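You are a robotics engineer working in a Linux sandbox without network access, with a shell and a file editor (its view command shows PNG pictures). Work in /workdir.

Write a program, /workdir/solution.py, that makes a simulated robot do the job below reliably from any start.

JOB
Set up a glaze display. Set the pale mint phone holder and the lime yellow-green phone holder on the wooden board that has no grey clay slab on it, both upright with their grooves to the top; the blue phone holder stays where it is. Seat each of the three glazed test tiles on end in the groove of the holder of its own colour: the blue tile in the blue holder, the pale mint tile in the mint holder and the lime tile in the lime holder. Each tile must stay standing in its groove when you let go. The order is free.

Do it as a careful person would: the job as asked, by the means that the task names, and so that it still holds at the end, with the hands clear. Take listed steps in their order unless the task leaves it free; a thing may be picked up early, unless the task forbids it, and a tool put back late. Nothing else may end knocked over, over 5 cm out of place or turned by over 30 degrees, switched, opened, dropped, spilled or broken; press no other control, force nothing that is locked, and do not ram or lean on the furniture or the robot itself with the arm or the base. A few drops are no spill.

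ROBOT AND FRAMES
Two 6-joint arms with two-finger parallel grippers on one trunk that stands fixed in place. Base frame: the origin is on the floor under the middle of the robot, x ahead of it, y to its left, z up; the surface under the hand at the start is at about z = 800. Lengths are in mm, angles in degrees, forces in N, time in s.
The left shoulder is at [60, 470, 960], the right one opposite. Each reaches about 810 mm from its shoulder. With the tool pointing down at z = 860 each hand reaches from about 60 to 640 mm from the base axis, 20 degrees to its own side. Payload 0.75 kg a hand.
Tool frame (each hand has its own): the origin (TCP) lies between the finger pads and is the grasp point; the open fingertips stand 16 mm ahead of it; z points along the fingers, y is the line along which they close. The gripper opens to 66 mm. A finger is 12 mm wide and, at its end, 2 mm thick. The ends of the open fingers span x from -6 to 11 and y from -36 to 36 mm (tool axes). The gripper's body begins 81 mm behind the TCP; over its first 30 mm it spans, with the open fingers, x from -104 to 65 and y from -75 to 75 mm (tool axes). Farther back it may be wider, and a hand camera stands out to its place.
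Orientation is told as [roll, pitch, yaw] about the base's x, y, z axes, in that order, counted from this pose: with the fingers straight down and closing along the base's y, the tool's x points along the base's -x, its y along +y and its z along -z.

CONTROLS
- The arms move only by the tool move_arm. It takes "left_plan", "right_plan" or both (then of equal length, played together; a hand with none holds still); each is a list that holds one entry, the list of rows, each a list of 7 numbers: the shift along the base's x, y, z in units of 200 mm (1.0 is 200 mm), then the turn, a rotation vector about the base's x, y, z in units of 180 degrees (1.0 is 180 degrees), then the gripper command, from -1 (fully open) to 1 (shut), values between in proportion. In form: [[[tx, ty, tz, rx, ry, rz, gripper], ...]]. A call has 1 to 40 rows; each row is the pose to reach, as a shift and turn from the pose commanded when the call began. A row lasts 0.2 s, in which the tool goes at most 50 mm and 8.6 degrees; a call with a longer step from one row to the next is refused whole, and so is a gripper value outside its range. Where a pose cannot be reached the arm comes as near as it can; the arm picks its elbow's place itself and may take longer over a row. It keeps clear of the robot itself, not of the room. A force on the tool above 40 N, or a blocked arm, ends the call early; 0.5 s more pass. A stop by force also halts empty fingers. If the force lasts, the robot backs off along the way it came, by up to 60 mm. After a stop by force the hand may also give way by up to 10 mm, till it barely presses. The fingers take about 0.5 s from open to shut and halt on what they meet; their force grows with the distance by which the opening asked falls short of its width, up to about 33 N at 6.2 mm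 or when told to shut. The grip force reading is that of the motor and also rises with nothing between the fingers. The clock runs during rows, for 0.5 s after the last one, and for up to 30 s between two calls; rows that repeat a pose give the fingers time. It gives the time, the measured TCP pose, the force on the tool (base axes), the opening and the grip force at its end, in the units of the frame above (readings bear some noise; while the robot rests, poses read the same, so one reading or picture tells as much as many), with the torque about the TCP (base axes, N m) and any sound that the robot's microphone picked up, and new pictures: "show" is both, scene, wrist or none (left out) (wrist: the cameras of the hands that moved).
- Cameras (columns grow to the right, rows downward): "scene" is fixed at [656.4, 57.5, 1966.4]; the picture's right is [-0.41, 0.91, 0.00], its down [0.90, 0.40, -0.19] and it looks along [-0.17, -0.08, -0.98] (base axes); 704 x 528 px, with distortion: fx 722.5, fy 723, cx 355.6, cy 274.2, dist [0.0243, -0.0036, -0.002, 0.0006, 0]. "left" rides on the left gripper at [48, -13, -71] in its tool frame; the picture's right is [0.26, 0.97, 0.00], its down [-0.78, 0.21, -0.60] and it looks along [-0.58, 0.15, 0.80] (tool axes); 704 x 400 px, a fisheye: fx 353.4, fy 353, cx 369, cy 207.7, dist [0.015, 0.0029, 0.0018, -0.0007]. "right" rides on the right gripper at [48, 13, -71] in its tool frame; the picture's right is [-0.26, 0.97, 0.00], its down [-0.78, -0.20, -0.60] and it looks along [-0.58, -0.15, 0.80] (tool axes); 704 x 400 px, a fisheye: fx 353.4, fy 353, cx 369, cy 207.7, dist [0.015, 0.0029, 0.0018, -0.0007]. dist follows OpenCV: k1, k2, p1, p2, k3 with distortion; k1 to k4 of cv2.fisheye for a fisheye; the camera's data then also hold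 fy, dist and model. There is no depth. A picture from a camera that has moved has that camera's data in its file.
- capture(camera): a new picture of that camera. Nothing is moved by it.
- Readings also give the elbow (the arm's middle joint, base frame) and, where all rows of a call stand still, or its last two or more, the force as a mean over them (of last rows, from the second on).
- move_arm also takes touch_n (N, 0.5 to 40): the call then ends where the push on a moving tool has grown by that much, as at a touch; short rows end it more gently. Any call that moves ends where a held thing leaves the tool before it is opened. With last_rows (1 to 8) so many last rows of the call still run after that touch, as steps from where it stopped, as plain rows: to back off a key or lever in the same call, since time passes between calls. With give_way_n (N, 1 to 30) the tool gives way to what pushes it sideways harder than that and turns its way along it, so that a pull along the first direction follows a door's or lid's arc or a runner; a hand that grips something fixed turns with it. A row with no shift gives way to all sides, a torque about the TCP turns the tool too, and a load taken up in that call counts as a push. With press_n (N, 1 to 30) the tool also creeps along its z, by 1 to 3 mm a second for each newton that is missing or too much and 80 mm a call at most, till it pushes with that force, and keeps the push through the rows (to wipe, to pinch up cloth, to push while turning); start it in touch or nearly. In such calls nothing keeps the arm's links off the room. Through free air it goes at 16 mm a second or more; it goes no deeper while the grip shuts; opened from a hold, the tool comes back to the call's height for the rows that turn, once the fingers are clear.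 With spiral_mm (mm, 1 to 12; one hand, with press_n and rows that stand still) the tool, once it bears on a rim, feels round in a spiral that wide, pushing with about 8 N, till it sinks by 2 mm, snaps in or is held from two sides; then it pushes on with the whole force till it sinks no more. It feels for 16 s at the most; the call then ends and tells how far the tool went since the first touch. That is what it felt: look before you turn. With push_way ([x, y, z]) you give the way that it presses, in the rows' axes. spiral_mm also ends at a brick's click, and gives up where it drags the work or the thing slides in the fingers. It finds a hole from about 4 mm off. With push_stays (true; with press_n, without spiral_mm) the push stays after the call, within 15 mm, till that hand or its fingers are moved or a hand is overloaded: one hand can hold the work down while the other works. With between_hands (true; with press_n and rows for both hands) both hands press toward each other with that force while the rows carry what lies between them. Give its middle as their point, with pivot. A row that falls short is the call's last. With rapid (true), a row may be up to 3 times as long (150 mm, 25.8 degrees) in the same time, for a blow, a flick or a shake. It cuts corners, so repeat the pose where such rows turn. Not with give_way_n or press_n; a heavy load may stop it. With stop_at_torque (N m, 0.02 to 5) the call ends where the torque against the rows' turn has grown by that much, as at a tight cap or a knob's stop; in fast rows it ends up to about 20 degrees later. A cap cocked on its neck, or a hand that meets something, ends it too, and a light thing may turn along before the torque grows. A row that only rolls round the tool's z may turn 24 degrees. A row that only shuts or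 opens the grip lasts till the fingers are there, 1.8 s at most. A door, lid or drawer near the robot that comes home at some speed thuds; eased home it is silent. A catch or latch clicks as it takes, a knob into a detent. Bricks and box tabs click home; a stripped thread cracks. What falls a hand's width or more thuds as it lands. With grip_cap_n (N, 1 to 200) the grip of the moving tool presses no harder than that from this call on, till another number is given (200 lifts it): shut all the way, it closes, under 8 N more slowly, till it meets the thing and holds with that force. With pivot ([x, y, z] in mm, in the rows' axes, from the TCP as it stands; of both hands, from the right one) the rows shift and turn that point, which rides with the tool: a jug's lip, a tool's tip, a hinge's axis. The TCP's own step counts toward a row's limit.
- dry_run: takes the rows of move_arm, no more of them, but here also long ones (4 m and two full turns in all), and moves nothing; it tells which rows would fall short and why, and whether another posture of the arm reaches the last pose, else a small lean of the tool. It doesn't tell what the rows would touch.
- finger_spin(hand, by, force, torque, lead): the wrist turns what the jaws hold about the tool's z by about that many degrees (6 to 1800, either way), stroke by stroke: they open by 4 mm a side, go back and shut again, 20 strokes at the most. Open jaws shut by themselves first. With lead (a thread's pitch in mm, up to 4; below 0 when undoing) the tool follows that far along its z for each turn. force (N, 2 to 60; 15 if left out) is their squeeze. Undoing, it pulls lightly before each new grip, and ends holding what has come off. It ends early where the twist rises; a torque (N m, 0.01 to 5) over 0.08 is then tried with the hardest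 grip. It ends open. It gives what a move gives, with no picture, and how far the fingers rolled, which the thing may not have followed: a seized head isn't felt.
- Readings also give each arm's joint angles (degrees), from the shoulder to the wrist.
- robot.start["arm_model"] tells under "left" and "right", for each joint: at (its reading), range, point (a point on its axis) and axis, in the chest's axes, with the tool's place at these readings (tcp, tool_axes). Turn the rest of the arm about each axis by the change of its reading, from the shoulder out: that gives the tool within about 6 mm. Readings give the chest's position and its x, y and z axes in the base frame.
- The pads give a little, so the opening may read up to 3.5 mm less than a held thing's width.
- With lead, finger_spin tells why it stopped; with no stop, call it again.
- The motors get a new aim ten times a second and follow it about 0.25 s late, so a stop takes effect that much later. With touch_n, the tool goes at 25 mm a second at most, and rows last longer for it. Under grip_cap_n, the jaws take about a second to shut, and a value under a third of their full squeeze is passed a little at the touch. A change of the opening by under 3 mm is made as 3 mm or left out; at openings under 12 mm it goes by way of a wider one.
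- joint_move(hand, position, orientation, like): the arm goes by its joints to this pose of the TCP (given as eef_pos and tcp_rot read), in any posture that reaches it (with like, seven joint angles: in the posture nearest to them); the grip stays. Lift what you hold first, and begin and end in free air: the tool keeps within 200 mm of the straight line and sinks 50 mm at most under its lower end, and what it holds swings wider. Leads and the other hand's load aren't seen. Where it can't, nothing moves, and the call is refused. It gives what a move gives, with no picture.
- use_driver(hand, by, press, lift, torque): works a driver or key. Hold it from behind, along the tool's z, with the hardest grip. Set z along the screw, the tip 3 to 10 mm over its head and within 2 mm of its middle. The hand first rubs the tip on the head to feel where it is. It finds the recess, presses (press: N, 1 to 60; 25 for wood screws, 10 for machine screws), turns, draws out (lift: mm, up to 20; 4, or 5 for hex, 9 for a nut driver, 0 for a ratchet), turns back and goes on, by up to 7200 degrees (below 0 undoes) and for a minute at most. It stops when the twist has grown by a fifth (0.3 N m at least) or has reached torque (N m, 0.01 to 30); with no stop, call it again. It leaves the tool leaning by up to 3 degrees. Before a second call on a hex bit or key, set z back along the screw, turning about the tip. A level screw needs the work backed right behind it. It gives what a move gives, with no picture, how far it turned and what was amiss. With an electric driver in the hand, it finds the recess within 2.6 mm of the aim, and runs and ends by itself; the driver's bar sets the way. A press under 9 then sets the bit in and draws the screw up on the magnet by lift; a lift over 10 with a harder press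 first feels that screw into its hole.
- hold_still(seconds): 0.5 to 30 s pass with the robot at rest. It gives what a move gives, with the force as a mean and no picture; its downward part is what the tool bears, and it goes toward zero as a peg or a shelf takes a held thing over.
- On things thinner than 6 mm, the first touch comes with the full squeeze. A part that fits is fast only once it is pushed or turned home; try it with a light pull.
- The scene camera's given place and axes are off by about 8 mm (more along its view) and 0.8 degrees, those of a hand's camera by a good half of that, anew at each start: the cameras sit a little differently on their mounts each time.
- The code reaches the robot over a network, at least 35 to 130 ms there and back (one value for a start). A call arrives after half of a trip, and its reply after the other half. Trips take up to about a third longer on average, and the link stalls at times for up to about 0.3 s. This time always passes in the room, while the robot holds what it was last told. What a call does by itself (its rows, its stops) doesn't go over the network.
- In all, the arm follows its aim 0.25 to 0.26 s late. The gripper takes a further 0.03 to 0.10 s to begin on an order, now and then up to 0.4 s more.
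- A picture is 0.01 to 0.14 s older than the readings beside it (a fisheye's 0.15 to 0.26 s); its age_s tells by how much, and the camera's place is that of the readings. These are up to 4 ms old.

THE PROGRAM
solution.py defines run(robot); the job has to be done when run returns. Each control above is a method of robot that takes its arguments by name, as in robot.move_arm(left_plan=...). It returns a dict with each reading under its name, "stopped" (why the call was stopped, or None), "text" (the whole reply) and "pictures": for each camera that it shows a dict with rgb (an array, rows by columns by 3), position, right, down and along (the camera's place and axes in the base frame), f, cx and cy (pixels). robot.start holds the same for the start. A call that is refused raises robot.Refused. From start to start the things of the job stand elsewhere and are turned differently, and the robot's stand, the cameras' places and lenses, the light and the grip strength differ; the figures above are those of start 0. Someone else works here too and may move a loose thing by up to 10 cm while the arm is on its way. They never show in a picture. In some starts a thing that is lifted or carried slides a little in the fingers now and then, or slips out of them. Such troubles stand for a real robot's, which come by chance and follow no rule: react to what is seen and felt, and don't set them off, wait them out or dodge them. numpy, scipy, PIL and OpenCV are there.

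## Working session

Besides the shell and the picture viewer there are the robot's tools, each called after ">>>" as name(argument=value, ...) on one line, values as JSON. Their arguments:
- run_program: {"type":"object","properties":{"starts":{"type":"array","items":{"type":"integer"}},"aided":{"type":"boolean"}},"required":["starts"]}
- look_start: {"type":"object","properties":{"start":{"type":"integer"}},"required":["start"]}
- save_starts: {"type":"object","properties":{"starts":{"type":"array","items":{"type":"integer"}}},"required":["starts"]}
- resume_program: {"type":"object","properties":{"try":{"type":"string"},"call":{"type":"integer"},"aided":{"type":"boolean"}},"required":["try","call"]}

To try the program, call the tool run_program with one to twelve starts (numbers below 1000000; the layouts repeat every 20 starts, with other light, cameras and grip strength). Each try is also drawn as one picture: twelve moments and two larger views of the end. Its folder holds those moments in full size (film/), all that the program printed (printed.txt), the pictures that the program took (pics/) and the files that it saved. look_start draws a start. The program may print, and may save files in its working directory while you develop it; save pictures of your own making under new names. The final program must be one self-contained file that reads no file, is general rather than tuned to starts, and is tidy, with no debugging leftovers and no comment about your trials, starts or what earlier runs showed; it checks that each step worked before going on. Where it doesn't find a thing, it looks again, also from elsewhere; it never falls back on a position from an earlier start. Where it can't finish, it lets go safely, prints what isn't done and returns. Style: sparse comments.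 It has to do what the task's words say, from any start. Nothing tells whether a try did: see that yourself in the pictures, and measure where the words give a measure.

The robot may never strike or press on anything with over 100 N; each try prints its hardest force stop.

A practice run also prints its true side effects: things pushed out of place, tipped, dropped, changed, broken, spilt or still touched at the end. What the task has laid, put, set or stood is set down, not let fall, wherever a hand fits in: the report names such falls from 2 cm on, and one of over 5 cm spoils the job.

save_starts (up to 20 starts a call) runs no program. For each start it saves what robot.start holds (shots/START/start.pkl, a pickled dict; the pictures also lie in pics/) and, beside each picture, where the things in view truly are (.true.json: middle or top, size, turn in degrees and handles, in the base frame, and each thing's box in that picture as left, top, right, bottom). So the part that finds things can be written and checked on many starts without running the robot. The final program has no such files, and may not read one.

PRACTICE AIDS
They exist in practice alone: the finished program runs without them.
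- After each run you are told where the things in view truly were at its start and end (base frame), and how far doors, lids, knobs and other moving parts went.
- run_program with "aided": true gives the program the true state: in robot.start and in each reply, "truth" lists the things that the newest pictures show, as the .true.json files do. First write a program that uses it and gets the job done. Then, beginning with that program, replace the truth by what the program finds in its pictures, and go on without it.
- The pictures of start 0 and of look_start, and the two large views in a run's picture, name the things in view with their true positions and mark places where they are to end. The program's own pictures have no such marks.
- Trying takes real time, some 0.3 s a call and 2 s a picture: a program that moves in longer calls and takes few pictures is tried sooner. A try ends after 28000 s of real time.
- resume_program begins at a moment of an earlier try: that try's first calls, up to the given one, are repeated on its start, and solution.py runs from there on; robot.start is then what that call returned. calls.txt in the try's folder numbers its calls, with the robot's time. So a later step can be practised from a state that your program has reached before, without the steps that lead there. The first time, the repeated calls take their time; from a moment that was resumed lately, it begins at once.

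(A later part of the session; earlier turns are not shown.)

```bash
cd /workdir && cat src/a_geometry.py src/c_arm.py src/d_world.py
```

```text
"""Glaze display: two phone holders go onto the bare board, then each tile into its holder.

The arms are soft and their readings are off, so every grasp and every set-down is steered by
the hand's camera. Outlines of solid models are fitted to the pictures, and one Kalman filter
holds the places of the things, the cameras' mounts and the errors of the arms.
Units: mm and radians. Poses are 4 x 4 matrices.
"""
import collections
import functools
import itertools

import cv2
import numpy as np
from scipy.spatial import ConvexHull
from scipy.spatial.transform import Rotation

DEG = np.pi / 180
X, Y, Z = np.eye(3)
TABLE = 800.0
BOARD_SIZE = (220.0, 300.0, 12.0)
TILE_SIZE = (75.0, 50.0, 7.0)
GLAZE = 5.0
OPENING = 66.0
FINGERTIP = np.array([3.4, 0.0, 16.0])
HANDS = ("right", "left")
COLOURS = ("blue", "lime", "mint")

# Holders across their grooves: the rolls as (from x, to x, height), the floor's height, the length.
HOLDERS = {
    "blue": dict(big=(-38.0, -3.5, 35.5), small=(13.5, 38.0, 28.5), floor=5.0, length=74.5),
    "lime": dict(big=(-38.0, -2.0, 41.0), small=(16.0, 38.0, 27.0), floor=5.0, length=75.0),
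    "mint": dict(big=(-41.0, 0.0, 40.0), small=(17.5, 41.0, 27.5), floor=6.0, length=72.5),
}
# Degrees at which a tile's foot is stopped when it slips while leaning on the big roll or the small one.
RESTING_LEANS = {1: (26, 28, 30, 32), -1: (38, 41, 44, 47)}


class Trouble(Exception):
    """A step did not work."""


# ---------------------------------------------------------------- geometry

def turn(vector):
    return cv2.Rodrigues(np.asarray(vector, float))[0]


def turn_vector(matrix):
    return Rotation.from_matrix(matrix[:3, :3]).as_rotvec()


def frame(position=(0, 0, 0), axes=np.eye(3)):
    pose = np.eye(4)
    pose[:3, :3], pose[:3, 3] = axes, position
    return pose


def inverse(pose):
    return frame(-pose[:3, :3].T @ pose[:3, 3], pose[:3, :3].T)


def place(pose, points):
    return np.asarray(points, float) @ pose[:3, :3].T + pose[:3, 3]


def nudged(pose, change):
    """The pose shifted by change[:3] and turned about its own origin by change[3:]."""
    return frame(pose[:3, 3] + change[:3], turn(change[3:]) @ pose[:3, :3])


def shifted(pose, shift):
    return frame(pose[:3, 3] + shift, pose[:3, :3])


def difference(pose, other):
    return np.r_[pose[:3, 3] - other[:3, 3], turn_vector(pose[:3, :3] @ other[:3, :3].T)]


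def flat_pose(x, y, z, yaw):
    return frame((x, y, z), turn(Z * yaw))


def yaw_of(pose):
    return np.arctan2(pose[1, 0], pose[0, 0])


def tilt_of(axis):
    return np.arccos(min(abs(axis[2]), 1))


def unit(vectors):
    return vectors / (np.linalg.norm(vectors, axis=-1, keepdims=True) + 1e-12)


def lattice(*axes):
    return np.array(list(itertools.product(*axes)), float)


def twists(origin, axes=np.eye(3)):
    """Motions (velocity at the base origin, spin) for shifts along and turns about the axes."""
    return np.block([[axes, np.cross(origin, axes.T).T], [np.zeros((3, 3)), axes]])


class Solid:
    """A convex body."""

    def __init__(self, points):
        hull = ConvexHull(points)
        self.points, self.planes = hull.points, hull.equations
        self.middle = self.points.mean(0)
        edges = [(*np.delete(corners, k), face, other)
                 for face, corners in enumerate(hull.simplices)
                 for k, other in enumerate(hull.neighbors[face]) if other > face]
        self.edges = np.array(edges)

    def outline(self, eye):
        """Both ends of the edges that bound the body as seen from the eye."""
        facing = self.planes[:, :3] @ eye + self.planes[:, 3] > 0
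        edges = self.edges[facing[self.edges[:, 2]] != facing[self.edges[:, 3]]]
        return self.points[edges[:, 0]], self.points[edges[:, 1]]

    def distance(self, points):
        """A lower bound of the distance to the points; negative inside."""
        return (points @ self.planes[:, :3].T + self.planes[:, 3]).max(1)


def box(xs, ys, zs):
    return Solid(lattice(xs, ys, zs))


def holder_solids(big, small, floor, length):
    ends = (-length / 2, length / 2)
    angles = np.arange(20) * np.pi / 10
    solids = []
    for start, end, height in (big, small):
        xs = (start + end) / 2 + (end - start) / 2 * np.cos(angles)
        zs = height / 2 * (1 + np.sin(angles))
        solids.append(Solid([(x, y, z) for x, z in zip(xs, zs) for y in ends]))
    return solids + [box((big[0] + 11, small[1] - 7), ends, (0, floor))]


def seat_pose(colour, side, lean, end=1):
    """A tile in its holder's axes, its back leaning on the big roll (side 1) or the small one (-1).

    Its x axis points down if end is 1.
    """
    shape = HOLDERS[colour]
    start, stop, height = shape["big" if side > 0 else "small"]
    normal, up = np.array([[side * np.cos(lean), 0, np.sin(lean)], [-side * np.sin(lean), 0, np.cos(lean)]])
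    touch = (normal @ (start + stop, 0, height) + np.linalg.norm(normal * (stop - start, 0, height))) / 2
    foot = np.array([(touch - shape["floor"] * normal[2]) / normal[0], 0, shape["floor"]])
    middle = foot + (up * TILE_SIZE[0] + normal * TILE_SIZE[2]) / 2
    return frame(middle, np.column_stack([-end * up, side * end * Y, normal]))


def groove_poses(colour, side):
    """How a tile may come to rest in its holder's axes: upright, leaning either way, or flat on both rolls."""
    poses = [shifted(seat_pose(colour, side, 0), X * side * gap) for gap in range(1, 12, 2)]
    poses += [seat_pose(colour, side, lean * DEG) for lean in (3, 6, 9, *RESTING_LEANS[side])]
    poses += [seat_pose(colour, -side, lean * DEG) @ frame(axes=turn(X * np.pi)) for lean in RESTING_LEANS[-side]]
    (x0, z0), (x1, z1) = (((start + end) / 2, height) for start, end, height in
                          (HOLDERS[colour]["big"], HOLDERS[colour]["small"]))
    slope = frame((x0, 0, z0), turn(Y * np.arctan2(z0 - z1, x1 - x0)))
    poses += [slope @ flat_pose(x, 0, TILE_SIZE[2] / 2, (side < 0) * np.pi) for x in range(2, 44, 2)]
    changes = lattice([0], range(-18, 19, 2), (-1.5, 0, 1.5), [0], [0], np.arange(-8, 9, 4) * DEG)
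    return np.array([nudged(pose, change) for pose in poses for change in changes])


def tile_marks():
    """Points on a tile's edges and points on its glaze.

    Each has its place and the normals of the two faces that meet there; those on edges their direction too.
    """
    length, width, half = np.array(TILE_SIZE) / 2
    edges = []
    glaze = [((x * length, y * width, half), Z, Z) for x, y in lattice(np.linspace(-0.9, 0.9, 7),
                                                                       np.linspace(-0.85, 0.85, 4))]
    for normal in (X, Y, -X, -Y):
        along, size = np.cross(Z, normal), np.array([length, width, 0])
        for share in np.linspace(-0.92, 0.92, 11):
            rim = (normal + along * share) * size
            edges += [(rim + Z * z, normal, other, along)
                      for z, other in ((half, Z), (half - GLAZE, normal), (-half, -Z))]
            glaze.append((rim + Z * (half - GLAZE / 2), normal, normal))
        edges += [((normal + along) * size + Z * z, normal, along, Z) for z in (0, 2)]
    return np.array(edges), np.array(glaze)


TILE_EDGES, TILE_GLAZE = tile_marks()


def finger_solids(side):
    """A finger's wedge and its rounded root, in tool axes, when the gripper is shut."""
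    wedge = [(-1.6, 0.1, 16), (8.4, 0.1, 16), (-1.6, 1.9, 16), (8.4, 1.9, 16),
             (-21.7, 5.6, -40.7), (-21.7, 26.7, -40.7), (19.8, 5.6, -40.7), (19.8, 26.7, -40.7)]
    root = [(x, y, z) for x, z in ((15, -26), (29, -38), (36, -52), (30, -75), (-30, -75), (-20, -45))
            for y in (6.0, 30.0)]
    return [Solid(np.array(points) * (1, side, 1)) for points in (wedge, root)]


# ---------------------------------------------------------------- arms

DOWN = np.diag([-1.0, 1.0, -1.0])
JOINTS = [0, 1, 3, 4, 5, 6]


def tool_pose(reply, hand):
    axes = Rotation.from_euler("xyz", reply[f"{hand}_tcp_rot"], degrees=True).as_matrix()
    return frame(reply[f"{hand}_eef_pos"], axes @ DOWN)


class Linkage:
    """Kinematics of a six-joint arm with a ball wrist."""

    def __init__(self, start, hand):
        model = start["arm_model"][hand]
        chest = frame(start["chest position"], np.array(start["chest axes"]).T)
        self.limits = np.radians(model["range"])[JOINTS]
        self.points = place(chest, model["point"])[JOINTS]
        self.axes = unit(np.array(model["axis"])[JOINTS] @ chest[:3, :3].T)
        self.tool = chest @ frame(model["tcp"], Rotation.from_matrix(np.array(model["tool_axes"]).T).as_matrix())
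        tool, points, axes = self.forward(-np.radians(model["at"])[JOINTS])
        # With all joints at zero, forearm and hand point straight up.
        self.axes = np.round(axes)
        self.signs = self.axes.sum(1)
        self.shoulder = points[1]
        self.upper = (points[2] - points[1]) * (1, 0, 1)
        self.forearm = np.linalg.norm(points[4] - points[2])
        self.hand_length = np.linalg.norm(tool[:3, 3] - points[4])
        elbow = self.shoulder + self.upper
        wrist = elbow + Z * self.forearm
        self.points = np.array([self.shoulder, self.shoulder, elbow, wrist, wrist, wrist])
        self.tool = frame(wrist + Z * self.hand_length, np.round(tool[:3, :3]))

    def forward(self, angles):
        """The tool's pose, and a point on and the direction of each joint's axis."""
        motion, points, axes = np.eye(4), [], []
        for point, axis, angle in zip(self.points, self.axes, angles):
            points.append(place(motion, point))
            axes.append(motion[:3, :3] @ axis)
            rotation = turn(axis * angle)
            motion = motion @ frame(point - rotation @ point, rotation)
        return motion @ self.tool, np.array(points), np.array(axes)

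    def solve(self, pose):
        """Joint angles for a tool pose, with the elbow up and the wrist bent down; None if too far."""
        wrist = pose[:3, 3] - self.hand_length * pose[:3, 2] - self.shoulder
        upper, distance = np.linalg.norm(self.upper), np.linalg.norm(wrist)
        cosine = (distance ** 2 - upper ** 2 - self.forearm ** 2) / (2 * upper * self.forearm)
        if abs(cosine) > 1:
            return None
        bend, crook = np.arccos(cosine), np.arctan2(self.upper[0], self.upper[2])
        swing = np.arctan2(wrist[1], wrist[0])
        lean = (np.arctan2(np.hypot(wrist[0], wrist[1]), wrist[2]) - crook
                - np.arctan2(self.forearm * np.sin(bend), upper + self.forearm * cosine))
        rest = (turn(Z * swing) @ turn(Y * (lean + bend + crook))).T @ pose[:3, :3] @ self.tool[:3, :3].T
        return self.signs * (swing, lean, bend + crook, np.arctan2(rest[1, 2], rest[0, 2]),
                             np.arccos(np.clip(rest[2, 2], -1, 1)), np.arctan2(rest[2, 1], -rest[2, 0]))

    def loads(self, angles):
        """Rough gravity torque on each joint, N m."""
        tool, points, axes = self.forward(angles)
        masses = ((1, 0.8, (points[1] + points[2]) / 2), (2, 0.8, (points[2] + points[4]) / 2),
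                  (5, 0.75, place(tool, (-10, 0, -120))))
        moments = [sum(mass * np.cross(middle - points[joint], -Z) for last, mass, middle in masses
                       if last >= joint) for joint in range(6)]
        return (np.array(moments) * axes).sum(1) * 9.81e-3


class Arm:
    """Leads one arm along joint readings, making up for the sag and the friction of its joints."""

    SAG = np.array([0, 0.2, 0.1, 0.6, 0.7, 0]) * DEG
    FRICTION = np.array([0.14, 0.45, 0.2, 0.2, 0.25, 0.2]) * DEG
    LOAD_FRICTION = np.array([0, 0.1, 0.1, 0, 0, 0]) * DEG

    def __init__(self, robot, hand):
        self.robot, self.hand = robot, hand
        self.linkage = Linkage(robot.start, hand)
        self.learnt = np.zeros((2, 6))
        self.opening = OPENING
        self.read(robot.start)
        self.command = tool_pose(robot.start, hand)

    def read(self, reply):
        coarse = np.radians(reply[f"{self.hand}_joint angles"])[JOINTS]
        fine = self.linkage.solve(tool_pose(reply, self.hand))
        self.angles = fine if fine is not None and np.abs(fine - coarse).max() < 2 * DEG else coarse
        self.width = reply[f"{self.hand}_gripper_width"]

    def aim(self, angles, way):
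        """The pose to command for these readings, each joint coming from below (1) or above (-1)."""
        loads = self.linkage.loads(angles)
        lag = self.SAG * loads - way * (self.FRICTION + self.LOAD_FRICTION * np.abs(loads))
        lag += (self.learnt[0] * (1 - way) + self.learnt[1] * (1 + way)) / 2
        return self.linkage.forward(angles - lag)[0]

    def play(self, poses):
        steps = []
        for before, pose in zip([self.command] + poses, poses):
            change = difference(pose, before)
            count = int(max(np.linalg.norm(change[:3]) / 45, np.linalg.norm(change[3:]) / (7.4 * DEG))) + 1
            steps += [nudged(before, change * (k + 1) / count) for k in range(count)]
        while steps:
            rows = []
            while steps and len(rows) < 40 and (not rows or np.linalg.norm(rows[-1][3:6]) < 0.55):
                pose = steps.pop(0)
                change = difference(pose, self.command) / np.repeat([200, np.pi], 3)
                rows.append([*change.tolist(), 1 - 2 * self.opening / OPENING])
            self.order(self.robot.move_arm, pose, **{f"{self.hand}_plan": [rows]})

    def order(self, control, pose, **arguments):
        try:
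            reply = control(**arguments)
        except self.robot.Refused as refusal:
            raise Trouble(f"the {self.hand} arm refused: {refusal}") from None
        self.read(reply)
        self.command = self.aim(self.angles, 0) if reply["stopped"] else pose
        if reply["stopped"]:
            raise Trouble(f"the {self.hand} arm stopped: {reply['stopped']}")

    def follow(self, path, free=True):
        """Goes through the readings and ends at rest; moves in free air refine the joints' model."""
        at, way, poses = self.angles, np.zeros(6), []
        for angles in path:
            moving = np.abs(angles - at) > 0.03 * DEG
            way, at = np.where(moving, np.sign(angles - at), way), np.where(moving, angles, at)
            poses.append(self.aim(angles, way))
        self.play(poses + [poses[-1]] * 3 + ([self.aim(path[-1], 0)] if free else []))
        if free:
            miss = np.clip(self.angles - path[-1], -0.5 * DEG, 0.5 * DEG)
            self.learnt += 0.6 * miss * np.array([way < 0, way > 0])
            self.learnt = np.clip(self.learnt, -1.2 * DEG, 1.2 * DEG)

    def relax(self):
        self.play([self.aim(self.angles, 0)])

    def grip(self, opening):
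        self.opening = opening
        self.play([self.command] * 3)

    def ease_open(self, opening):
        """Lets the squeeze fade first, so that what is held settles without a kick."""
        for step in self.width + np.array([-3.4, 3]):
            self.grip(float(np.clip(step, 0, opening)))
        self.grip(opening)
< truncated lines 347-399 >
...ard = Thing("board", "wood", board, 0.3, spacing=8)
        self.tiles = {colour: Thing("tile", colour, tile, 0.25, coloured=glaze) for colour in COLOURS}
        self.holders = {colour: Thing("holder", colour, holder_solids(**HOLDERS[colour]), 0.7)
                        for colour in COLOURS}
        self.things = [self.board, *self.holders.values(), *self.tiles.values()]
        for thing in self.things:
            thing.state = self.add_state(LOOSE)
        self.fingers = {side: finger_solids(side) for side in (1, -1)}

    def add_state(self, spread):
        old = len(self.mean)
        self.mean = np.r_[self.mean, np.zeros(len(spread))]
        self.covariance = np.pad(self.covariance, (0, len(spread)))
        state = np.arange(old, len(self.mean))
        self.covariance[state, state] = np.square(spread) + 1e-12
        return state

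    def put(self, thing, pose, spread=LOOSE, hand=None, groove=None):
        """Starts a thing's pose afresh; it is given in the axes of the hand or holder, if there is one."""
        thing.origin, thing.hand, thing.groove = pose, hand, groove
        self.mean[thing.state] = 0
        self.covariance[thing.state, :] = self.covariance[:, thing.state] = 0
        self.covariance[thing.state, thing.state] = spread ** 2

    def doubt(self, thing, spread):
        self.covariance[thing.state, thing.state] += spread ** 2

    def own_pose(self, thing):
        return thing.origin if thing.state is None else nudged(thing.origin, self.mean[thing.state])

    def pose(self, thing):
        pose = self.own_pose(thing)
        if thing.groove:
            return self.pose(thing.groove) @ pose
        return self.hand_pose(thing.hand) @ pose if thing.hand else pose

    def joint_errors(self, hand, angles):
        errors = self.mean[self.arm_state[hand]]
        return errors[:6] + errors[6:12] * self.arms[hand].linkage.loads(angles)

    def tool_error(self, hand, angles):
        kept = self.likeness(hand, angles)
        return kept * self.mean[self.wobble[hand]] + np.r_[self.mean[self.arm_state[hand][12:]], 0, 0, 0]

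    def likeness(self, hand, angles):
        """How much of the unexplained error at the last picture still holds in this posture."""
        apart = np.linalg.norm((angles - self.seen_at[hand]) * (1, 1, 0.6, 0.6, 0.6, 0.4))
        return np.exp(-(apart / (35 * DEG)) ** 1.5)

    def hand_pose(self, hand, angles=None):
        """Where the tool truly is at these joint readings."""
        arm = self.arms[hand]
        angles = arm.angles if angles is None else angles
        pose = arm.linkage.forward(angles + self.joint_errors(hand, angles))[0]
        return nudged(pose, self.tool_error(hand, angles))

    def angles_for(self, hand, pose):
        """The joint readings at which the tool truly has this pose; None out of reach."""
        linkage = self.arms[hand].linkage
        angles = linkage.solve(shifted(pose, -self.mean[self.arm_state[hand][12:]]))
        for _ in range(2):
            if angles is None:
                return None
            true = linkage.solve(nudged(pose, -self.tool_error(hand, angles)))
            angles = None if true is None else true - self.joint_errors(hand, angles)
        return angles

    def camera_pose(self, camera):
        mount = nudged(self.mounts[camera], self.mean[self.mount_state[camera]])
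        return self.hand_pose(camera) @ mount if camera in self.arms else mount

    def motions(self, state, origin, hand):
        """How a body that stands in the room or rides on a hand moves with each state."""
        result = np.zeros((6, len(self.mean)))
        carrier = np.eye(4)
        if hand:
            arm = self.arms[hand]
            carrier = self.hand_pose(hand)
            _, points, axes = arm.linkage.forward(arm.angles)
            joints = np.vstack([np.cross(points, axes).T, axes.T])
            result[:, self.arm_state[hand]] = np.hstack(
                [joints, joints * arm.linkage.loads(arm.angles), np.eye(6)[:, :3]])
            result[:, self.wobble[hand]] = twists(carrier[:3, 3])
        if state is not None:
            result[:, state] = twists(origin, carrier[:3, :3])
        return result

    def advance(self, hand):
        angles, state = self.arms[hand].angles, self.wobble[hand]
        kept = min(self.likeness(hand, angles), 0.995)
        self.mean[state] *= kept
        self.covariance[state, :] *= kept
        self.covariance[:, state] *= kept
        self.covariance[state, state] += (1 - kept ** 2) * WOBBLE ** 2
        self.seen_at[hand] = angles

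    def finger_things(self, hand):
        things = []
        for side, solids in self.fingers.items():
            finger = Thing("finger", "dark", solids[:1], 0.1, spacing=8)
            finger.origin, finger.hand = frame(Y * side * self.arms[hand].width / 2), hand
            things.append(finger)
        return things

    def behind_fingers(self, picture, camera):
        mask = np.zeros(picture.size, np.uint8)
        if camera in self.arms:
            hand = inverse(self.camera_pose(camera)) @ self.hand_pose(camera)
            for side, solids in self.fingers.items():
                picture.cover(solids, hand @ frame(Y * side * self.arms[camera].width / 2), mask)
        return mask

    def hidden(self, picture, camera, but):
        """Mask of the pixels where the fingers or other known things are in the way."""
        view = inverse(self.camera_pose(camera))
        mask = self.behind_fingers(picture, camera) * (but is None or but.kind != "finger")
        for thing in self.things:
            if thing.origin is not None and thing is not but and thing is not self.board:
                picture.cover(thing.solids, view @ self.pose(thing), mask)
        return grown(mask, 3 if camera in self.arms else 1)

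    def measure(self, picture, camera, thing, pixels, normals, reach):
        """For points on a thing's outline: how far off its edge is, whether it was seen, and whether it can be."""
        # Glaze mirrors the room when seen aslant, so a held tile is known by its edges alone.
        mirrors = thing.kind == "tile" and thing.hand
        mask = grown(self.behind_fingers(picture, camera), 3) if mirrors else self.hidden(picture, camera, thing)
        clear = sample(mask, pixels + np.array([-3, 3])[:, None, None] * normals).max(0) == 0
        if not mirrors:
            return *picture.edges_near(thing.score(picture) * (mask == 0), pixels, normals, reach), clear
        offsets = picture.steepest(pixels, normals, np.zeros(len(pixels)))
        return offsets, clear & (picture.edginess((pixels + normals * offsets[:, None])[None], normals)[0] > 0.5), clear

    def fit(self, picture, camera, things, reach):
        """Fits the things' outlines to the picture, starting `reach` pixels off at the most.

        Updates the filter, and returns for each thing the share of its outline that was found.
        """
        prior, prior_information = self.mean.copy(), np.linalg.inv(self.covariance)
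        view = self.camera_pose(camera)
        moves = self.motions(self.mount_state[camera], view[:3, 3], camera if camera in self.arms else None)
        relative = [self.motions(thing.state, self.pose(thing)[:3, 3], thing.hand) - moves for thing in things]
        reaches = [int(r) for r in reach * 0.62 ** np.arange(8) if r > 4] + [4, 3, 3]
        for reach in reaches:
            view = self.camera_pose(camera)
            slopes, offsets, noises, owners, counts = [], [], [], [], []
            for number, thing in enumerate(things):
                points, outward, pixels, normals, gains = picture.contour(thing, inverse(view) @ self.pose(thing))
                counts.append(0)
                if len(points) == 0:
                    continue
                offset, seen, clear = self.measure(picture, camera, thing, pixels, normals, reach)
                counts[-1] = clear.sum()
                points, outward = place(view, points), outward @ view[:3, :3].T
                slope = gains[:, None] * np.hstack([outward, np.cross(points, outward)]) @ relative[number]
                slopes.append(slope[seen])
                offsets.append(offset[seen])
                noises.append(np.hypot(0.6, gains[seen] * thing.roughness))
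                owners.append(np.full(seen.sum(), number))
            if not slopes:
                return np.zeros(len(things))
            slopes, offsets, noises, owners = map(np.concatenate, (slopes, offsets, noises, owners))
            # Neighbouring points share their errors, so a thing counts as a limited number of them.
            shares = np.minimum(1, 30 / np.bincount(owners, minlength=1).clip(1))[owners]
            step = np.zeros(len(prior))
            for scale in (reach / 2, reach / 4, reach / 6):
                misses = offsets - slopes @ step
                weights = shares / noises ** 2 / (1 + (misses / np.maximum(scale, 1.5 * noises)) ** 2) ** 2
                weights /= max(1, reach / 6) ** 2
                information = prior_information + slopes.T @ (slopes * weights[:, None])
                step = np.linalg.solve(information, slopes.T @ (weights * offsets)
                                       + prior_information @ (prior - self.mean))
            self.mean = self.mean + step
        covariance = np.linalg.inv(information)
        self.covariance = (covariance + covariance.T) / 2
        close = np.abs(offsets - slopes @ step) < np.maximum(1.5, 2 * noises)
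        found = np.bincount(owners[close], minlength=len(things))
        return np.minimum(found / np.maximum(counts, 24), 1)

    def top_view(self, picture, camera, image, middle, cells):
        """An image as seen from above on the level plane through the middle."""
        xs, ys = (np.arange(-n, n + 1) * CELL for n in cells)
        points = np.stack(np.meshgrid(xs, ys, [0], indexing="ij"), -1)[:, :, 0] + middle
        return sample(image, picture.project(place(inverse(self.camera_pose(camera)), points)))

    def search(self, picture, camera, thing, score, middle, radius, yaws):
        """For each yaw, the merit (1 at best) and the level pose at which the thing matches best."""
        eye = self.camera_pose(camera)[:3, 3] - middle
        rise = thing.points[:, 2].max() - (thing.size[2] / 2 if thing.kind == "holder" else 0)
        reach = int((np.linalg.norm(thing.size[:2]) / 2 + thing.size[2]) / CELL) + 5
        cells = (np.broadcast_to(radius, 2) / CELL).astype(int)
        score = (score * (self.hidden(picture, camera, thing) == 0)).astype(np.float32)
        plan = self.top_view(picture, camera, score, middle + Z * rise, cells + reach)
        if camera not in self.arms:
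            # From afar, a groove or a gleam would cut a thing in two.
            plan = -grown(-grown(plan, 5), 5)
        matches = []
        for yaw in yaws:
            inside = np.zeros((2 * reach + 1,) * 2, np.uint8)
            for solid in thing.solids:
                rays = solid.points @ turn(Z * yaw).T - eye
                shadow = (eye + rays * (rise - eye[2]) / rays[:, 2:])[:, 1::-1] / CELL + reach
                cv2.fillConvexPoly(inside, cv2.convexHull(np.round(shadow * 8).astype(np.int32)), 1, shift=3)
            ring = grown(inside, 4) - inside
            kernel = (inside / inside.sum() - ring / ring.sum()).astype(np.float32) / 2
            merits = cv2.matchTemplate(plan, kernel, cv2.TM_CCORR)
            spot = np.unravel_index(merits.argmax(), merits.shape)
            matches.append((merits.max(), flat_pose(*(middle[:2] + (spot - cells) * CELL), middle[2], yaw)))
        return matches

    def on_board(self, points, margin=0.0):
        local = place(inverse(self.pose(self.board)), points)
        return bool((np.abs(local[..., :2]) < self.board.size[:2] / 2 - margin).all())

    def resting(self, thing, position):
        """The position at the height where the thing lies there."""
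        level = TABLE + BOARD_SIZE[2] * (thing is not self.board and self.on_board(position))
        return np.array([*position[:2], level - thing.points[:, 2].min()])

    def choose(self, picture, camera, thing, poses):
        """Fits the thing from each of the poses and keeps the best."""
        before, results = (self.mean.copy(), self.covariance.copy()), []
        for pose in poses:
            self.mean, self.covariance = (array.copy() for array in before)
            self.put(thing, pose)
            results.append((self.fit(picture, camera, [thing], 12)[0], self.own_pose(thing)))
        self.mean, self.covariance = before
        self.put(thing, best_of(results)[1])

    def evidence(self, picture, camera, tile, poses):
        """How well a tile's edges and colour bear out each pose in its hand or holder, and what share of them does."""
        view = self.camera_pose(camera)
        poses = inverse(view) @ (self.hand_pose(tile.hand) if tile.hand else self.pose(tile.groove)) @ poses
        clear = (grown(self.behind_fingers(picture, camera), 3) == 0).astype(np.float32)
        # Low in a groove, a tile is hidden by the rolls.
        floor = self.pose(tile.groove)[2, 3] + 22 if tile.groove else 0
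        total = count = 0
        for marks, worth in ((TILE_EDGES, 1), (TILE_GLAZE, 0.4)):
            points, weights = picture.marks(marks, poses)
            pixels = picture.project(points)
            weights = worth * weights * sample(clear, pixels) * (points @ view[2, :3] + view[2, 3] > floor)
            if marks is TILE_EDGES:
                ahead = picture.project(points + 0.1 * marks[:, 3] @ poses[:, :3, :3].transpose(0, 2, 1))
                values = picture.edginess(pixels, unit(ahead - pixels)[..., ::-1] * (1, -1))
            else:
                values = 0.3 + 0.7 * sample(tile.score(picture), pixels).clip(-0.5 + marks[:, 1, 2] / 4, 1)
            total, count = total + (weights * values).sum(1), count + weights.sum(1)
        return total - 0.3 * count, total / np.maximum(count, 20)

    def follow_slide(self, picture, tile):
        """Finds a tile between the fingers, in which it may have slid and turned."""
        def slid(slides):
            axes = Rotation.from_rotvec(slides[:, 2:] * Y * DEG).as_matrix()
            poses = np.tile(np.eye(4), (len(slides), 1, 1))
            shifts = slides[:, :1] * X + slides[:, 1:2] * Z - FINGERTIP
            poses[:, :3, :3], poses[:, :3, 3] = axes, FINGERTIP + (axes @ shifts[..., None])[..., 0]
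            return poses @ self.own_pose(tile)

        step = np.array([1.5, 2, 3])
        slides = lattice(range(-8, 9), range(-5, 11), range(-11, 12)) * step
        for keep in (12, 4, 1):
            merits = self.evidence(picture, tile.hand, tile, slid(slides))[0]
            merits -= 2 * np.log1p(np.linalg.norm(slides / (1.5, 2, 2), axis=1))
            best, step = slides[np.argsort(-merits)[:keep]], step / 3
            slides = (best[:, None] + lattice(*[range(-2, 3)] * 3) * step).reshape(-1, 3)
        self.put(tile, slid(best)[0], SNUG, tile.hand)
```

```bash
cd /workdir && cat src/e_plan.py
```

```text
# ---------------------------------------------------------------- planning

MAP_MIDDLE, MAP_CELLS = np.array([500.0, 0.0, TABLE]), (200, 360)
CLUTTER_HEIGHT = 95.0
LEAN = 0.5 * DEG
TILE_TILTS = (42, 34, 26, 18, 50, 58)
DETOUR_COST = 3.0
ASTRIDE = 40.0
Plan = collections.namedtuple("Plan", "cost hand grip opening goal")
NO_PLAN = Plan(np.inf, None, None, None, None)
BODY = np.vstack([
    lattice((30, 48, 66), (-36, -12, 12, 36), (-60, -95)),
    lattice((-30, 30), np.linspace(-75, 75, 9), (-81, -111)),
    lattice((-104, -80, -55), (-25, 0, 25), (-96, -123, -150)),
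    lattice((-35, 35), (-35, 35), (-140, -170, -200, -230)),
])


@functools.lru_cache
def finger_points(opening):
    wedge, root = (solid.points for solid in finger_solids(1))
    tips, ends = wedge[[0, 1, 2, 3]], wedge[[4, 6, 5, 7]]
    points = np.vstack([tips + (ends - tips) * share for share in np.linspace(0, 1, 7)] + [root])
    points = points + Y * opening / 2
    return np.vstack([points, points * (1, -1, 1)])


def leaning(tilt, azimuth):
    """Tool axes with the fingers leaning towards the azimuth; the camera is below them if tilt > 0."""
    return turn(Z * azimuth) @ turn(-Y * tilt) @ DOWN


def pinch(point, axes):
    """The tool's pose with the fingertips at a point."""
    return frame(point - axes @ FINGERTIP, axes)


def look_pose(grasp):
    return grasp @ frame((18, 0, -75))


def retreat_pose(release):
    return release @ frame((0, 0, -50))


class Planner:
    """Chooses grips and goals, and leads the hands over a height map of the table."""

    def __init__(self, world):
        self.world = world
        self.covered, self.clutter = np.zeros([2] + [2 * n + 1 for n in MAP_CELLS], np.uint8)

    @staticmethod
    def cells(points):
        cells = np.round((points[..., :2] - MAP_MIDDLE[:2]) / CELL).astype(int) + MAP_CELLS
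        return np.clip(cells, 0, 2 * np.array(MAP_CELLS))

    def note_clutter(self, picture):
        """Whatever covers the table and is not one of the job's things counts as tall."""
        world = self.world
        known = picture.cover(world.board.solids, inverse(world.camera_pose("scene")) @ world.pose(world.board))
        known = grown(known | world.hidden(picture, "scene", None), 3)
        covered = (~picture.bare & (known == 0)).astype(np.uint8)
        covered = world.top_view(picture, "scene", covered, MAP_MIDDLE + Z * 45, MAP_CELLS)
        self.covered = grown(1 - grown(1 - covered, 10), 13)
        # What shows between the robot and the work is the table's edge and the floor.
        self.clutter = self.covered.copy()
        self.clutter[:self.cells(world.pose(world.board)[:3, 3] - X * 195)[0]] = 0

    def heights(self, skip, margin):
        heights = np.full(self.clutter.shape, TABLE, np.float32)
        heights[:self.cells(X * 185)[0]] = TABLE + 36
        for arm in self.world.arms.values():
            cv2.circle(heights, self.cells(arm.linkage.shoulder)[::-1].tolist(), int(100 / CELL), TABLE + 110, -1)
        shapes = [place(self.world.pose(thing), solid.points) for thing in self.world.things
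                  if thing.origin is not None and thing.hand is None and thing not in skip
                  for solid in thing.solids]
        for points in sorted(shapes, key=lambda points: points[:, 2].max()):
            rim = cv2.convexHull(self.cells(points)[:, ::-1].astype(np.int32))
            cv2.fillConvexPoly(heights, rim, float(points[:, 2].max()))
        return grown(heights, int(margin / CELL))

    def gaps(self, heights, points):
        return points[:, 2] - heights[tuple(self.cells(points).T)]

    def strain(self, hand, pose):
        """Grows as a joint nears its end or the arm its full stretch; infinite out of reach."""
        angles = self.world.angles_for(hand, pose)
        if angles is None:
            return np.inf
        _, shoulder, elbow, forearm, wrist, roll = angles / DEG
        room = np.array([64 - shoulder, (elbow - 34) * 0.7, 165 - elbow, 169 - abs(forearm), wrist - 16, 119 - wrist,
                         169 - abs(roll)])
        return np.exp(-room / 10).sum() if room.min() > 0 else np.inf

    def cost(self, hand, poses, fingers, heights):
        total = 0
        for pose in poses:
            total += self.strain(hand, pose)
            if total == np.inf:
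                break
            body, tips = place(pose, BODY), place(pose, fingers)
            gap = self.gaps(heights, body).min()
            if gap < 8 or self.gaps(heights, tips).min() < -1:
                return np.inf
            points = np.vstack([body, tips])
            depth = (self.clutter[tuple(self.cells(points).T)] * (TABLE + CLUTTER_HEIGHT - points[:, 2])).max()
            total += 3 * np.exp(-gap / 8) + 3 * np.clip(depth / 25, 0, 1)
        return total

    def holder_grips(self, holder):
        """Grips on a roll, one finger in the groove: (cost, tool in the holder's axes, opening)."""
        for roll, extra in (("big", 0), ("small", 2.5)):
            start, end, height = HOLDERS[holder.colour][roll]
            for side, along, across in itertools.product((1, -1), (0, -14, 14, -28, 28, -40, 40),
                                                         (0, -8, 8, -15, 15, -23, 23)):
                axes = turn(Y * across * DEG) @ leaning(along * DEG, side * np.pi / 2)
                point = np.array([(start + end) / 2, 0, height / 2]) + axes[:, 2] * (5 if roll == "big" else 2)
                yield extra + ((along + 10) / 40) ** 2 + (across / 14) ** 2, pinch(point, axes), end - start + 14

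    @staticmethod
    def tile_grips(tilts=TILE_TILTS):
        """Grips across the width, with the fingers leaning towards the end that is to go down."""
        for end, tilt in itertools.product((0, np.pi), tilts):
            point = np.array([-13 * np.clip(tilt / 26, -1, 1), 0, 5 * np.sin(abs(tilt) * DEG) - TILE_SIZE[2] / 2])
            grip = frame(axes=turn(Z * end)) @ pinch(point, leaning(tilt * DEG, 0))
            yield ((tilt - tilts[0]) / 18) ** 2, grip, OPENING

    def holder_goals(self, holder, heights):
        """Free places on the board, best at its near corners and turned so that a tile is easy to seat."""
        world = self.world
        board = world.pose(world.board)
        others = [world.pose(other) for other in (*world.holders.values(), *world.tiles.values())
                  if other is not holder and other.origin is not None and not other.groove]
        goals = []
        for x, y, yaw in itertools.product((-56, 0, 56), (-97, -50, 0, 50, 97), range(0, 360, 90)):
            pose = board @ flat_pose(x, y, BOARD_SIZE[2], yaw * DEG)
            rim = place(pose, lattice(np.linspace(-41, 41, 5), np.linspace(-38, 38, 5), [0]))
            if all(np.abs(place(inverse(other), rim)[:, :2]).max(1).min() > 49 for other in others):
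                _, grip, opening = next(self.tile_grips())
                seating = min(extra + self.cost(hand, [seat @ grip], finger_points(opening), heights)
                              for extra, seat in self.seats(holder.colour, pose, grip) for hand in HANDS)
                away = np.linalg.norm(pose[:2, 3] - world.pose(holder)[:2, 3])
                goals.append(((x + 56) / 30 + (97 - abs(y)) / 20 + (yaw % 180) / 90 + away / 100 + seating, pose))
        return sorted(goals, key=lambda goal: goal[0])[:14]

    @staticmethod
    def seats(colour, holder_pose, grip):
        """The tile's poses in its groove, with the end down that the fingers lean to; the big roll is best."""
        return [(extra, holder_pose @ seat_pose(colour, side, LEAN, np.sign(grip[0, 2])))
                for side, extra in ((1, 0), (-1, 4))]

    def spare_places(self, tile):
        """Places for a tile on the bare table, the nearest first."""
        heights = self.heights([tile], 60) + grown(self.covered, 18)
        xs = self.world.pose(self.world.board)[0, 3] + np.arange(-190, 0, 40)
        spots = lattice(xs, np.arange(-400, 401, 40), [TABLE + TILE_SIZE[2] / 2])
        spots = spots[heights[tuple(self.cells(spots).T)] == TABLE]
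        return sorted(spots, key=lambda spot: np.linalg.norm(spot - self.world.pose(tile)[:3, 3]))

    def picks(self, pose, grips, heights):
        picks = []
        for hand, (extra, grip, opening) in itertools.product(HANDS, grips):
            if np.linalg.norm(pose[:3, 3] - self.world.arms[hand].linkage.shoulder) < 780:
                cost = self.cost(hand, [pose @ grip, look_pose(pose @ grip)], finger_points(opening), heights)
                picks.append(Plan(cost + extra, hand, grip, opening, None))
        return sorted(picks, key=lambda pick: pick.cost)[:60]

    def best_pair(self, picks, goals_for, heights):
        best = NO_PLAN
        for pick in picks:
            for extra, goal in goals_for(pick.grip):
                if pick.cost + extra < best.cost:
                    release = goal @ pick.grip
                    poses = [release, shifted(release, Z * 45), retreat_pose(release)]
                    cost = pick.cost + extra + self.cost(pick.hand, poses, finger_points(pick.opening), heights)
                    best = min(best, pick._replace(cost=cost, goal=goal), key=lambda plan: plan.cost)
        return best

    def seating(self, tile, pose, heights):
        seats = functools.partial(self.seats, tile.colour, self.world.pose(self.world.holders[tile.colour]))
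        return self.best_pair(self.picks(pose, self.tile_grips(), heights), seats, heights)

    def detour(self, tile, heights):
        """A way to lay the tile where a good grip for seating it can be had."""
        goals = []
        for spot, yaw in itertools.product(self.spare_places(tile)[:60:4], np.arange(6) * 30 * DEG):
            pose, away = flat_pose(*spot, yaw), np.linalg.norm(spot - self.world.pose(tile)[:3, 3])
            cost = self.seating(tile, pose, heights).cost + away / 150 + DETOUR_COST
            goals += [(cost, pose), (cost, pose @ flat_pose(0, 0, 0, np.pi))]
        goals.sort(key=lambda goal: goal[0])
        picks = self.picks(self.world.pose(tile), self.tile_grips((12, 0, 19, 26, -14, 42, -28)), heights)
        return self.best_pair(picks, lambda grip: goals[:40], heights)

    def plan(self, thing):
        """The best way to take a thing and to put it where it belongs, or on its way there."""
        pose, heights = self.world.pose(thing), self.heights([thing], 5)
        if thing.kind == "holder":
            goals = self.holder_goals(thing, heights)
            plan = self.best_pair(self.picks(pose, self.holder_grips(thing), heights), lambda grip: goals, heights)
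        else:
            plan = self.seating(thing, pose, heights)
            if plan.cost > DETOUR_COST + 2:
                plan = min(plan, self.detour(thing, heights), key=lambda plan: plan.cost)
        if plan.hand is None:
            raise Trouble(f"no way to take the {thing.name} and set it in place")
        return plan

    def righting(self, tile, seat):
        """A hand and its way, in the holder's axes, from astride a leaning tile's top till that is upright."""
        holder, pose = self.world.pose(tile.groove), self.world.own_pose(tile)
        foot, lean = place(pose, X * TILE_SIZE[0] / 2), tilt_of(pose[:3, 0])
        side = np.sign(pose[0, 0])
        # The finger under the tile does the pushing; at the end, the roll behind the tile keeps it from tipping back.
        end = side * (seat[0, 3] - foot[0])
        arc = [(min((ASTRIDE - TILE_SIZE[2]) / 2 - TILE_SIZE[0] * np.sin(angle), end), 0, TILE_SIZE[0] * np.cos(angle))
               for angle in np.linspace(lean, 0, 7)]
        points = foot + np.array([arc[0] - X * 7, *arc]) * (side, 1, 1)
        heights, ways = self.heights([tile], 5), []
        for hand, azimuth, tilt in itertools.product(HANDS, np.radians((90, -90)), np.radians(range(-60, 61, 10))):
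            axes = leaning(tilt, azimuth)
            way = [pinch(point + axes[:, 2] * (13 + 8 * abs(tilt)), axes) for point in points]
            poses = holder @ np.array([look_pose(way[0]), way[0], way[-1], retreat_pose(way[-1])])
            ways.append((-self.cost(hand, poses, finger_points(ASTRIDE), heights) - tilt ** 2, hand, way))
        merit, hand, way = best_of(ways)
        if merit == -np.inf:
            raise Trouble(f"no way to stand the {tile.name} up")
        return hand, way

    def views(self, point, distance, hands, azimuths, slants):
        """Merit, hand and pose for each way to look at the point: along an azimuth, at a zenith angle and tilt."""
        heights = self.heights([], 20)
        for hand, (zenith, tilt), azimuth in itertools.product(hands, np.radians(slants), azimuths):
            axes = leaning(tilt, azimuth + np.pi * (tilt < 0))
            eye = point + distance * turn(Z * azimuth) @ turn(-Y * zenith) @ Z
            pose = frame(eye - axes @ (self.world.mounts[hand][:3, 3] * (1, 0, 1)), axes)
            cost = self.cost(hand, [shifted(pose, -Z * 15)], finger_points(OPENING), heights)
            if cost < np.inf:
                yield -cost - zenith - abs(azimuth - azimuths[0]) / 2.5 - hands.index(hand) / 2, hand, pose

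    def view(self, point, distance, hands=HANDS):
        """A hand and a pose for it from which its camera sees the point from above."""
        azimuths = np.radians([0, -25, 25, -50, 50, -75, 75])
        views = list(self.views(point, distance, hands, azimuths, ((0, -36), (10, -46), (20, -56))))
        if not views:
            raise Trouble("no hand can look there")
        return best_of(views)[1:]

    def side_views(self, seat, hands):
        """Hands and poses that see a standing tile's glaze, best from the side, where its lean shows."""
        heading, views = np.arctan2(-seat[1, 2], -seat[0, 2]), []
        for extra, asides in ((0, (40, 28, 52)), (0, (-40, -28, -52)), (2, (0, 12, -12))):
            found = self.views(seat[:3, 3] + Z * 30, 190, hands, heading + np.radians(asides), ((48, -62), (48, 12)))
            merit, hand, pose = best_of([(-np.inf, None, None), *found])
            views.append((extra - merit, hand, pose))
        return [(hand, pose) for _, hand, pose in sorted(views, key=lambda view: view[0]) if hand]

    def carried(self, hand):
        """Points of a hand and of what it holds, in the tool's axes."""
        world = self.world
        return np.vstack([BODY, finger_points(world.arms[hand].width)] + [
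            place(world.own_pose(thing), thing.points) for thing in world.things if thing.hand == hand])

    def cleared(self, hand, pose, margin):
        """The pose, raised till hand and load are clear of everything below."""
        gap = self.gaps(self.heights([], 20), place(pose, self.carried(hand))).min()
        return shifted(pose, Z * max(margin - gap, 0))

    def route(self, hand, end, margin):
        """Readings from here to the end, straight in the joints, with the shoulder lifting where needed."""
        world, arm, points = self.world, self.world.arms[hand], self.carried(hand)
        heights = np.maximum(self.heights([], 20), self.clutter * np.float32(TABLE + CLUTTER_HEIGHT))
        fine = np.linspace(arm.angles, end, 13)
        poses = [arm.linkage.forward(angles)[0] for angles in fine]
        changes = np.array([difference(*pair) for pair in zip(poses, poses[1:])]).reshape(-1, 2, 3)
        count = int(12 * (np.linalg.norm(changes, axis=2).max(0) / (28, 6.5 * DEG)).max()) + 2
        path = np.linspace(arm.angles, end, count + 1)
        levels = np.linspace(*(world.hand_pose(hand, angles)[2, 3] for angles in (arm.angles, end)), count + 1)
        lifts = np.zeros(count + 1)
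        for k in range(1, count):
            for _ in range(3):
                pose = world.hand_pose(hand, path[k] - np.eye(6)[1] * lifts[k])
                need = max(margin - self.gaps(heights, place(pose, points)).min(), levels[k] - pose[2, 3])
                lifts[k] += need / max(np.linalg.norm(pose[:2, 3] - arm.linkage.shoulder[:2]), 200)
        order = np.arange(count + 1)
        lifts = (lifts - 3 * DEG * np.maximum(np.abs(order - order[:, None]) - 1, 0)).max(1)
        rise = [arm.angles - np.eye(6)[1] * lift for lift in np.arange(0, lifts[0], 3 * DEG)[1:]]
        fall = [end - np.eye(6)[1] * lift for lift in np.arange(0, max(lifts[-1], 1e-6), 3 * DEG)[::-1]]
        return rise + list(path - np.eye(6)[1] * lifts[:, None]) + fall
```

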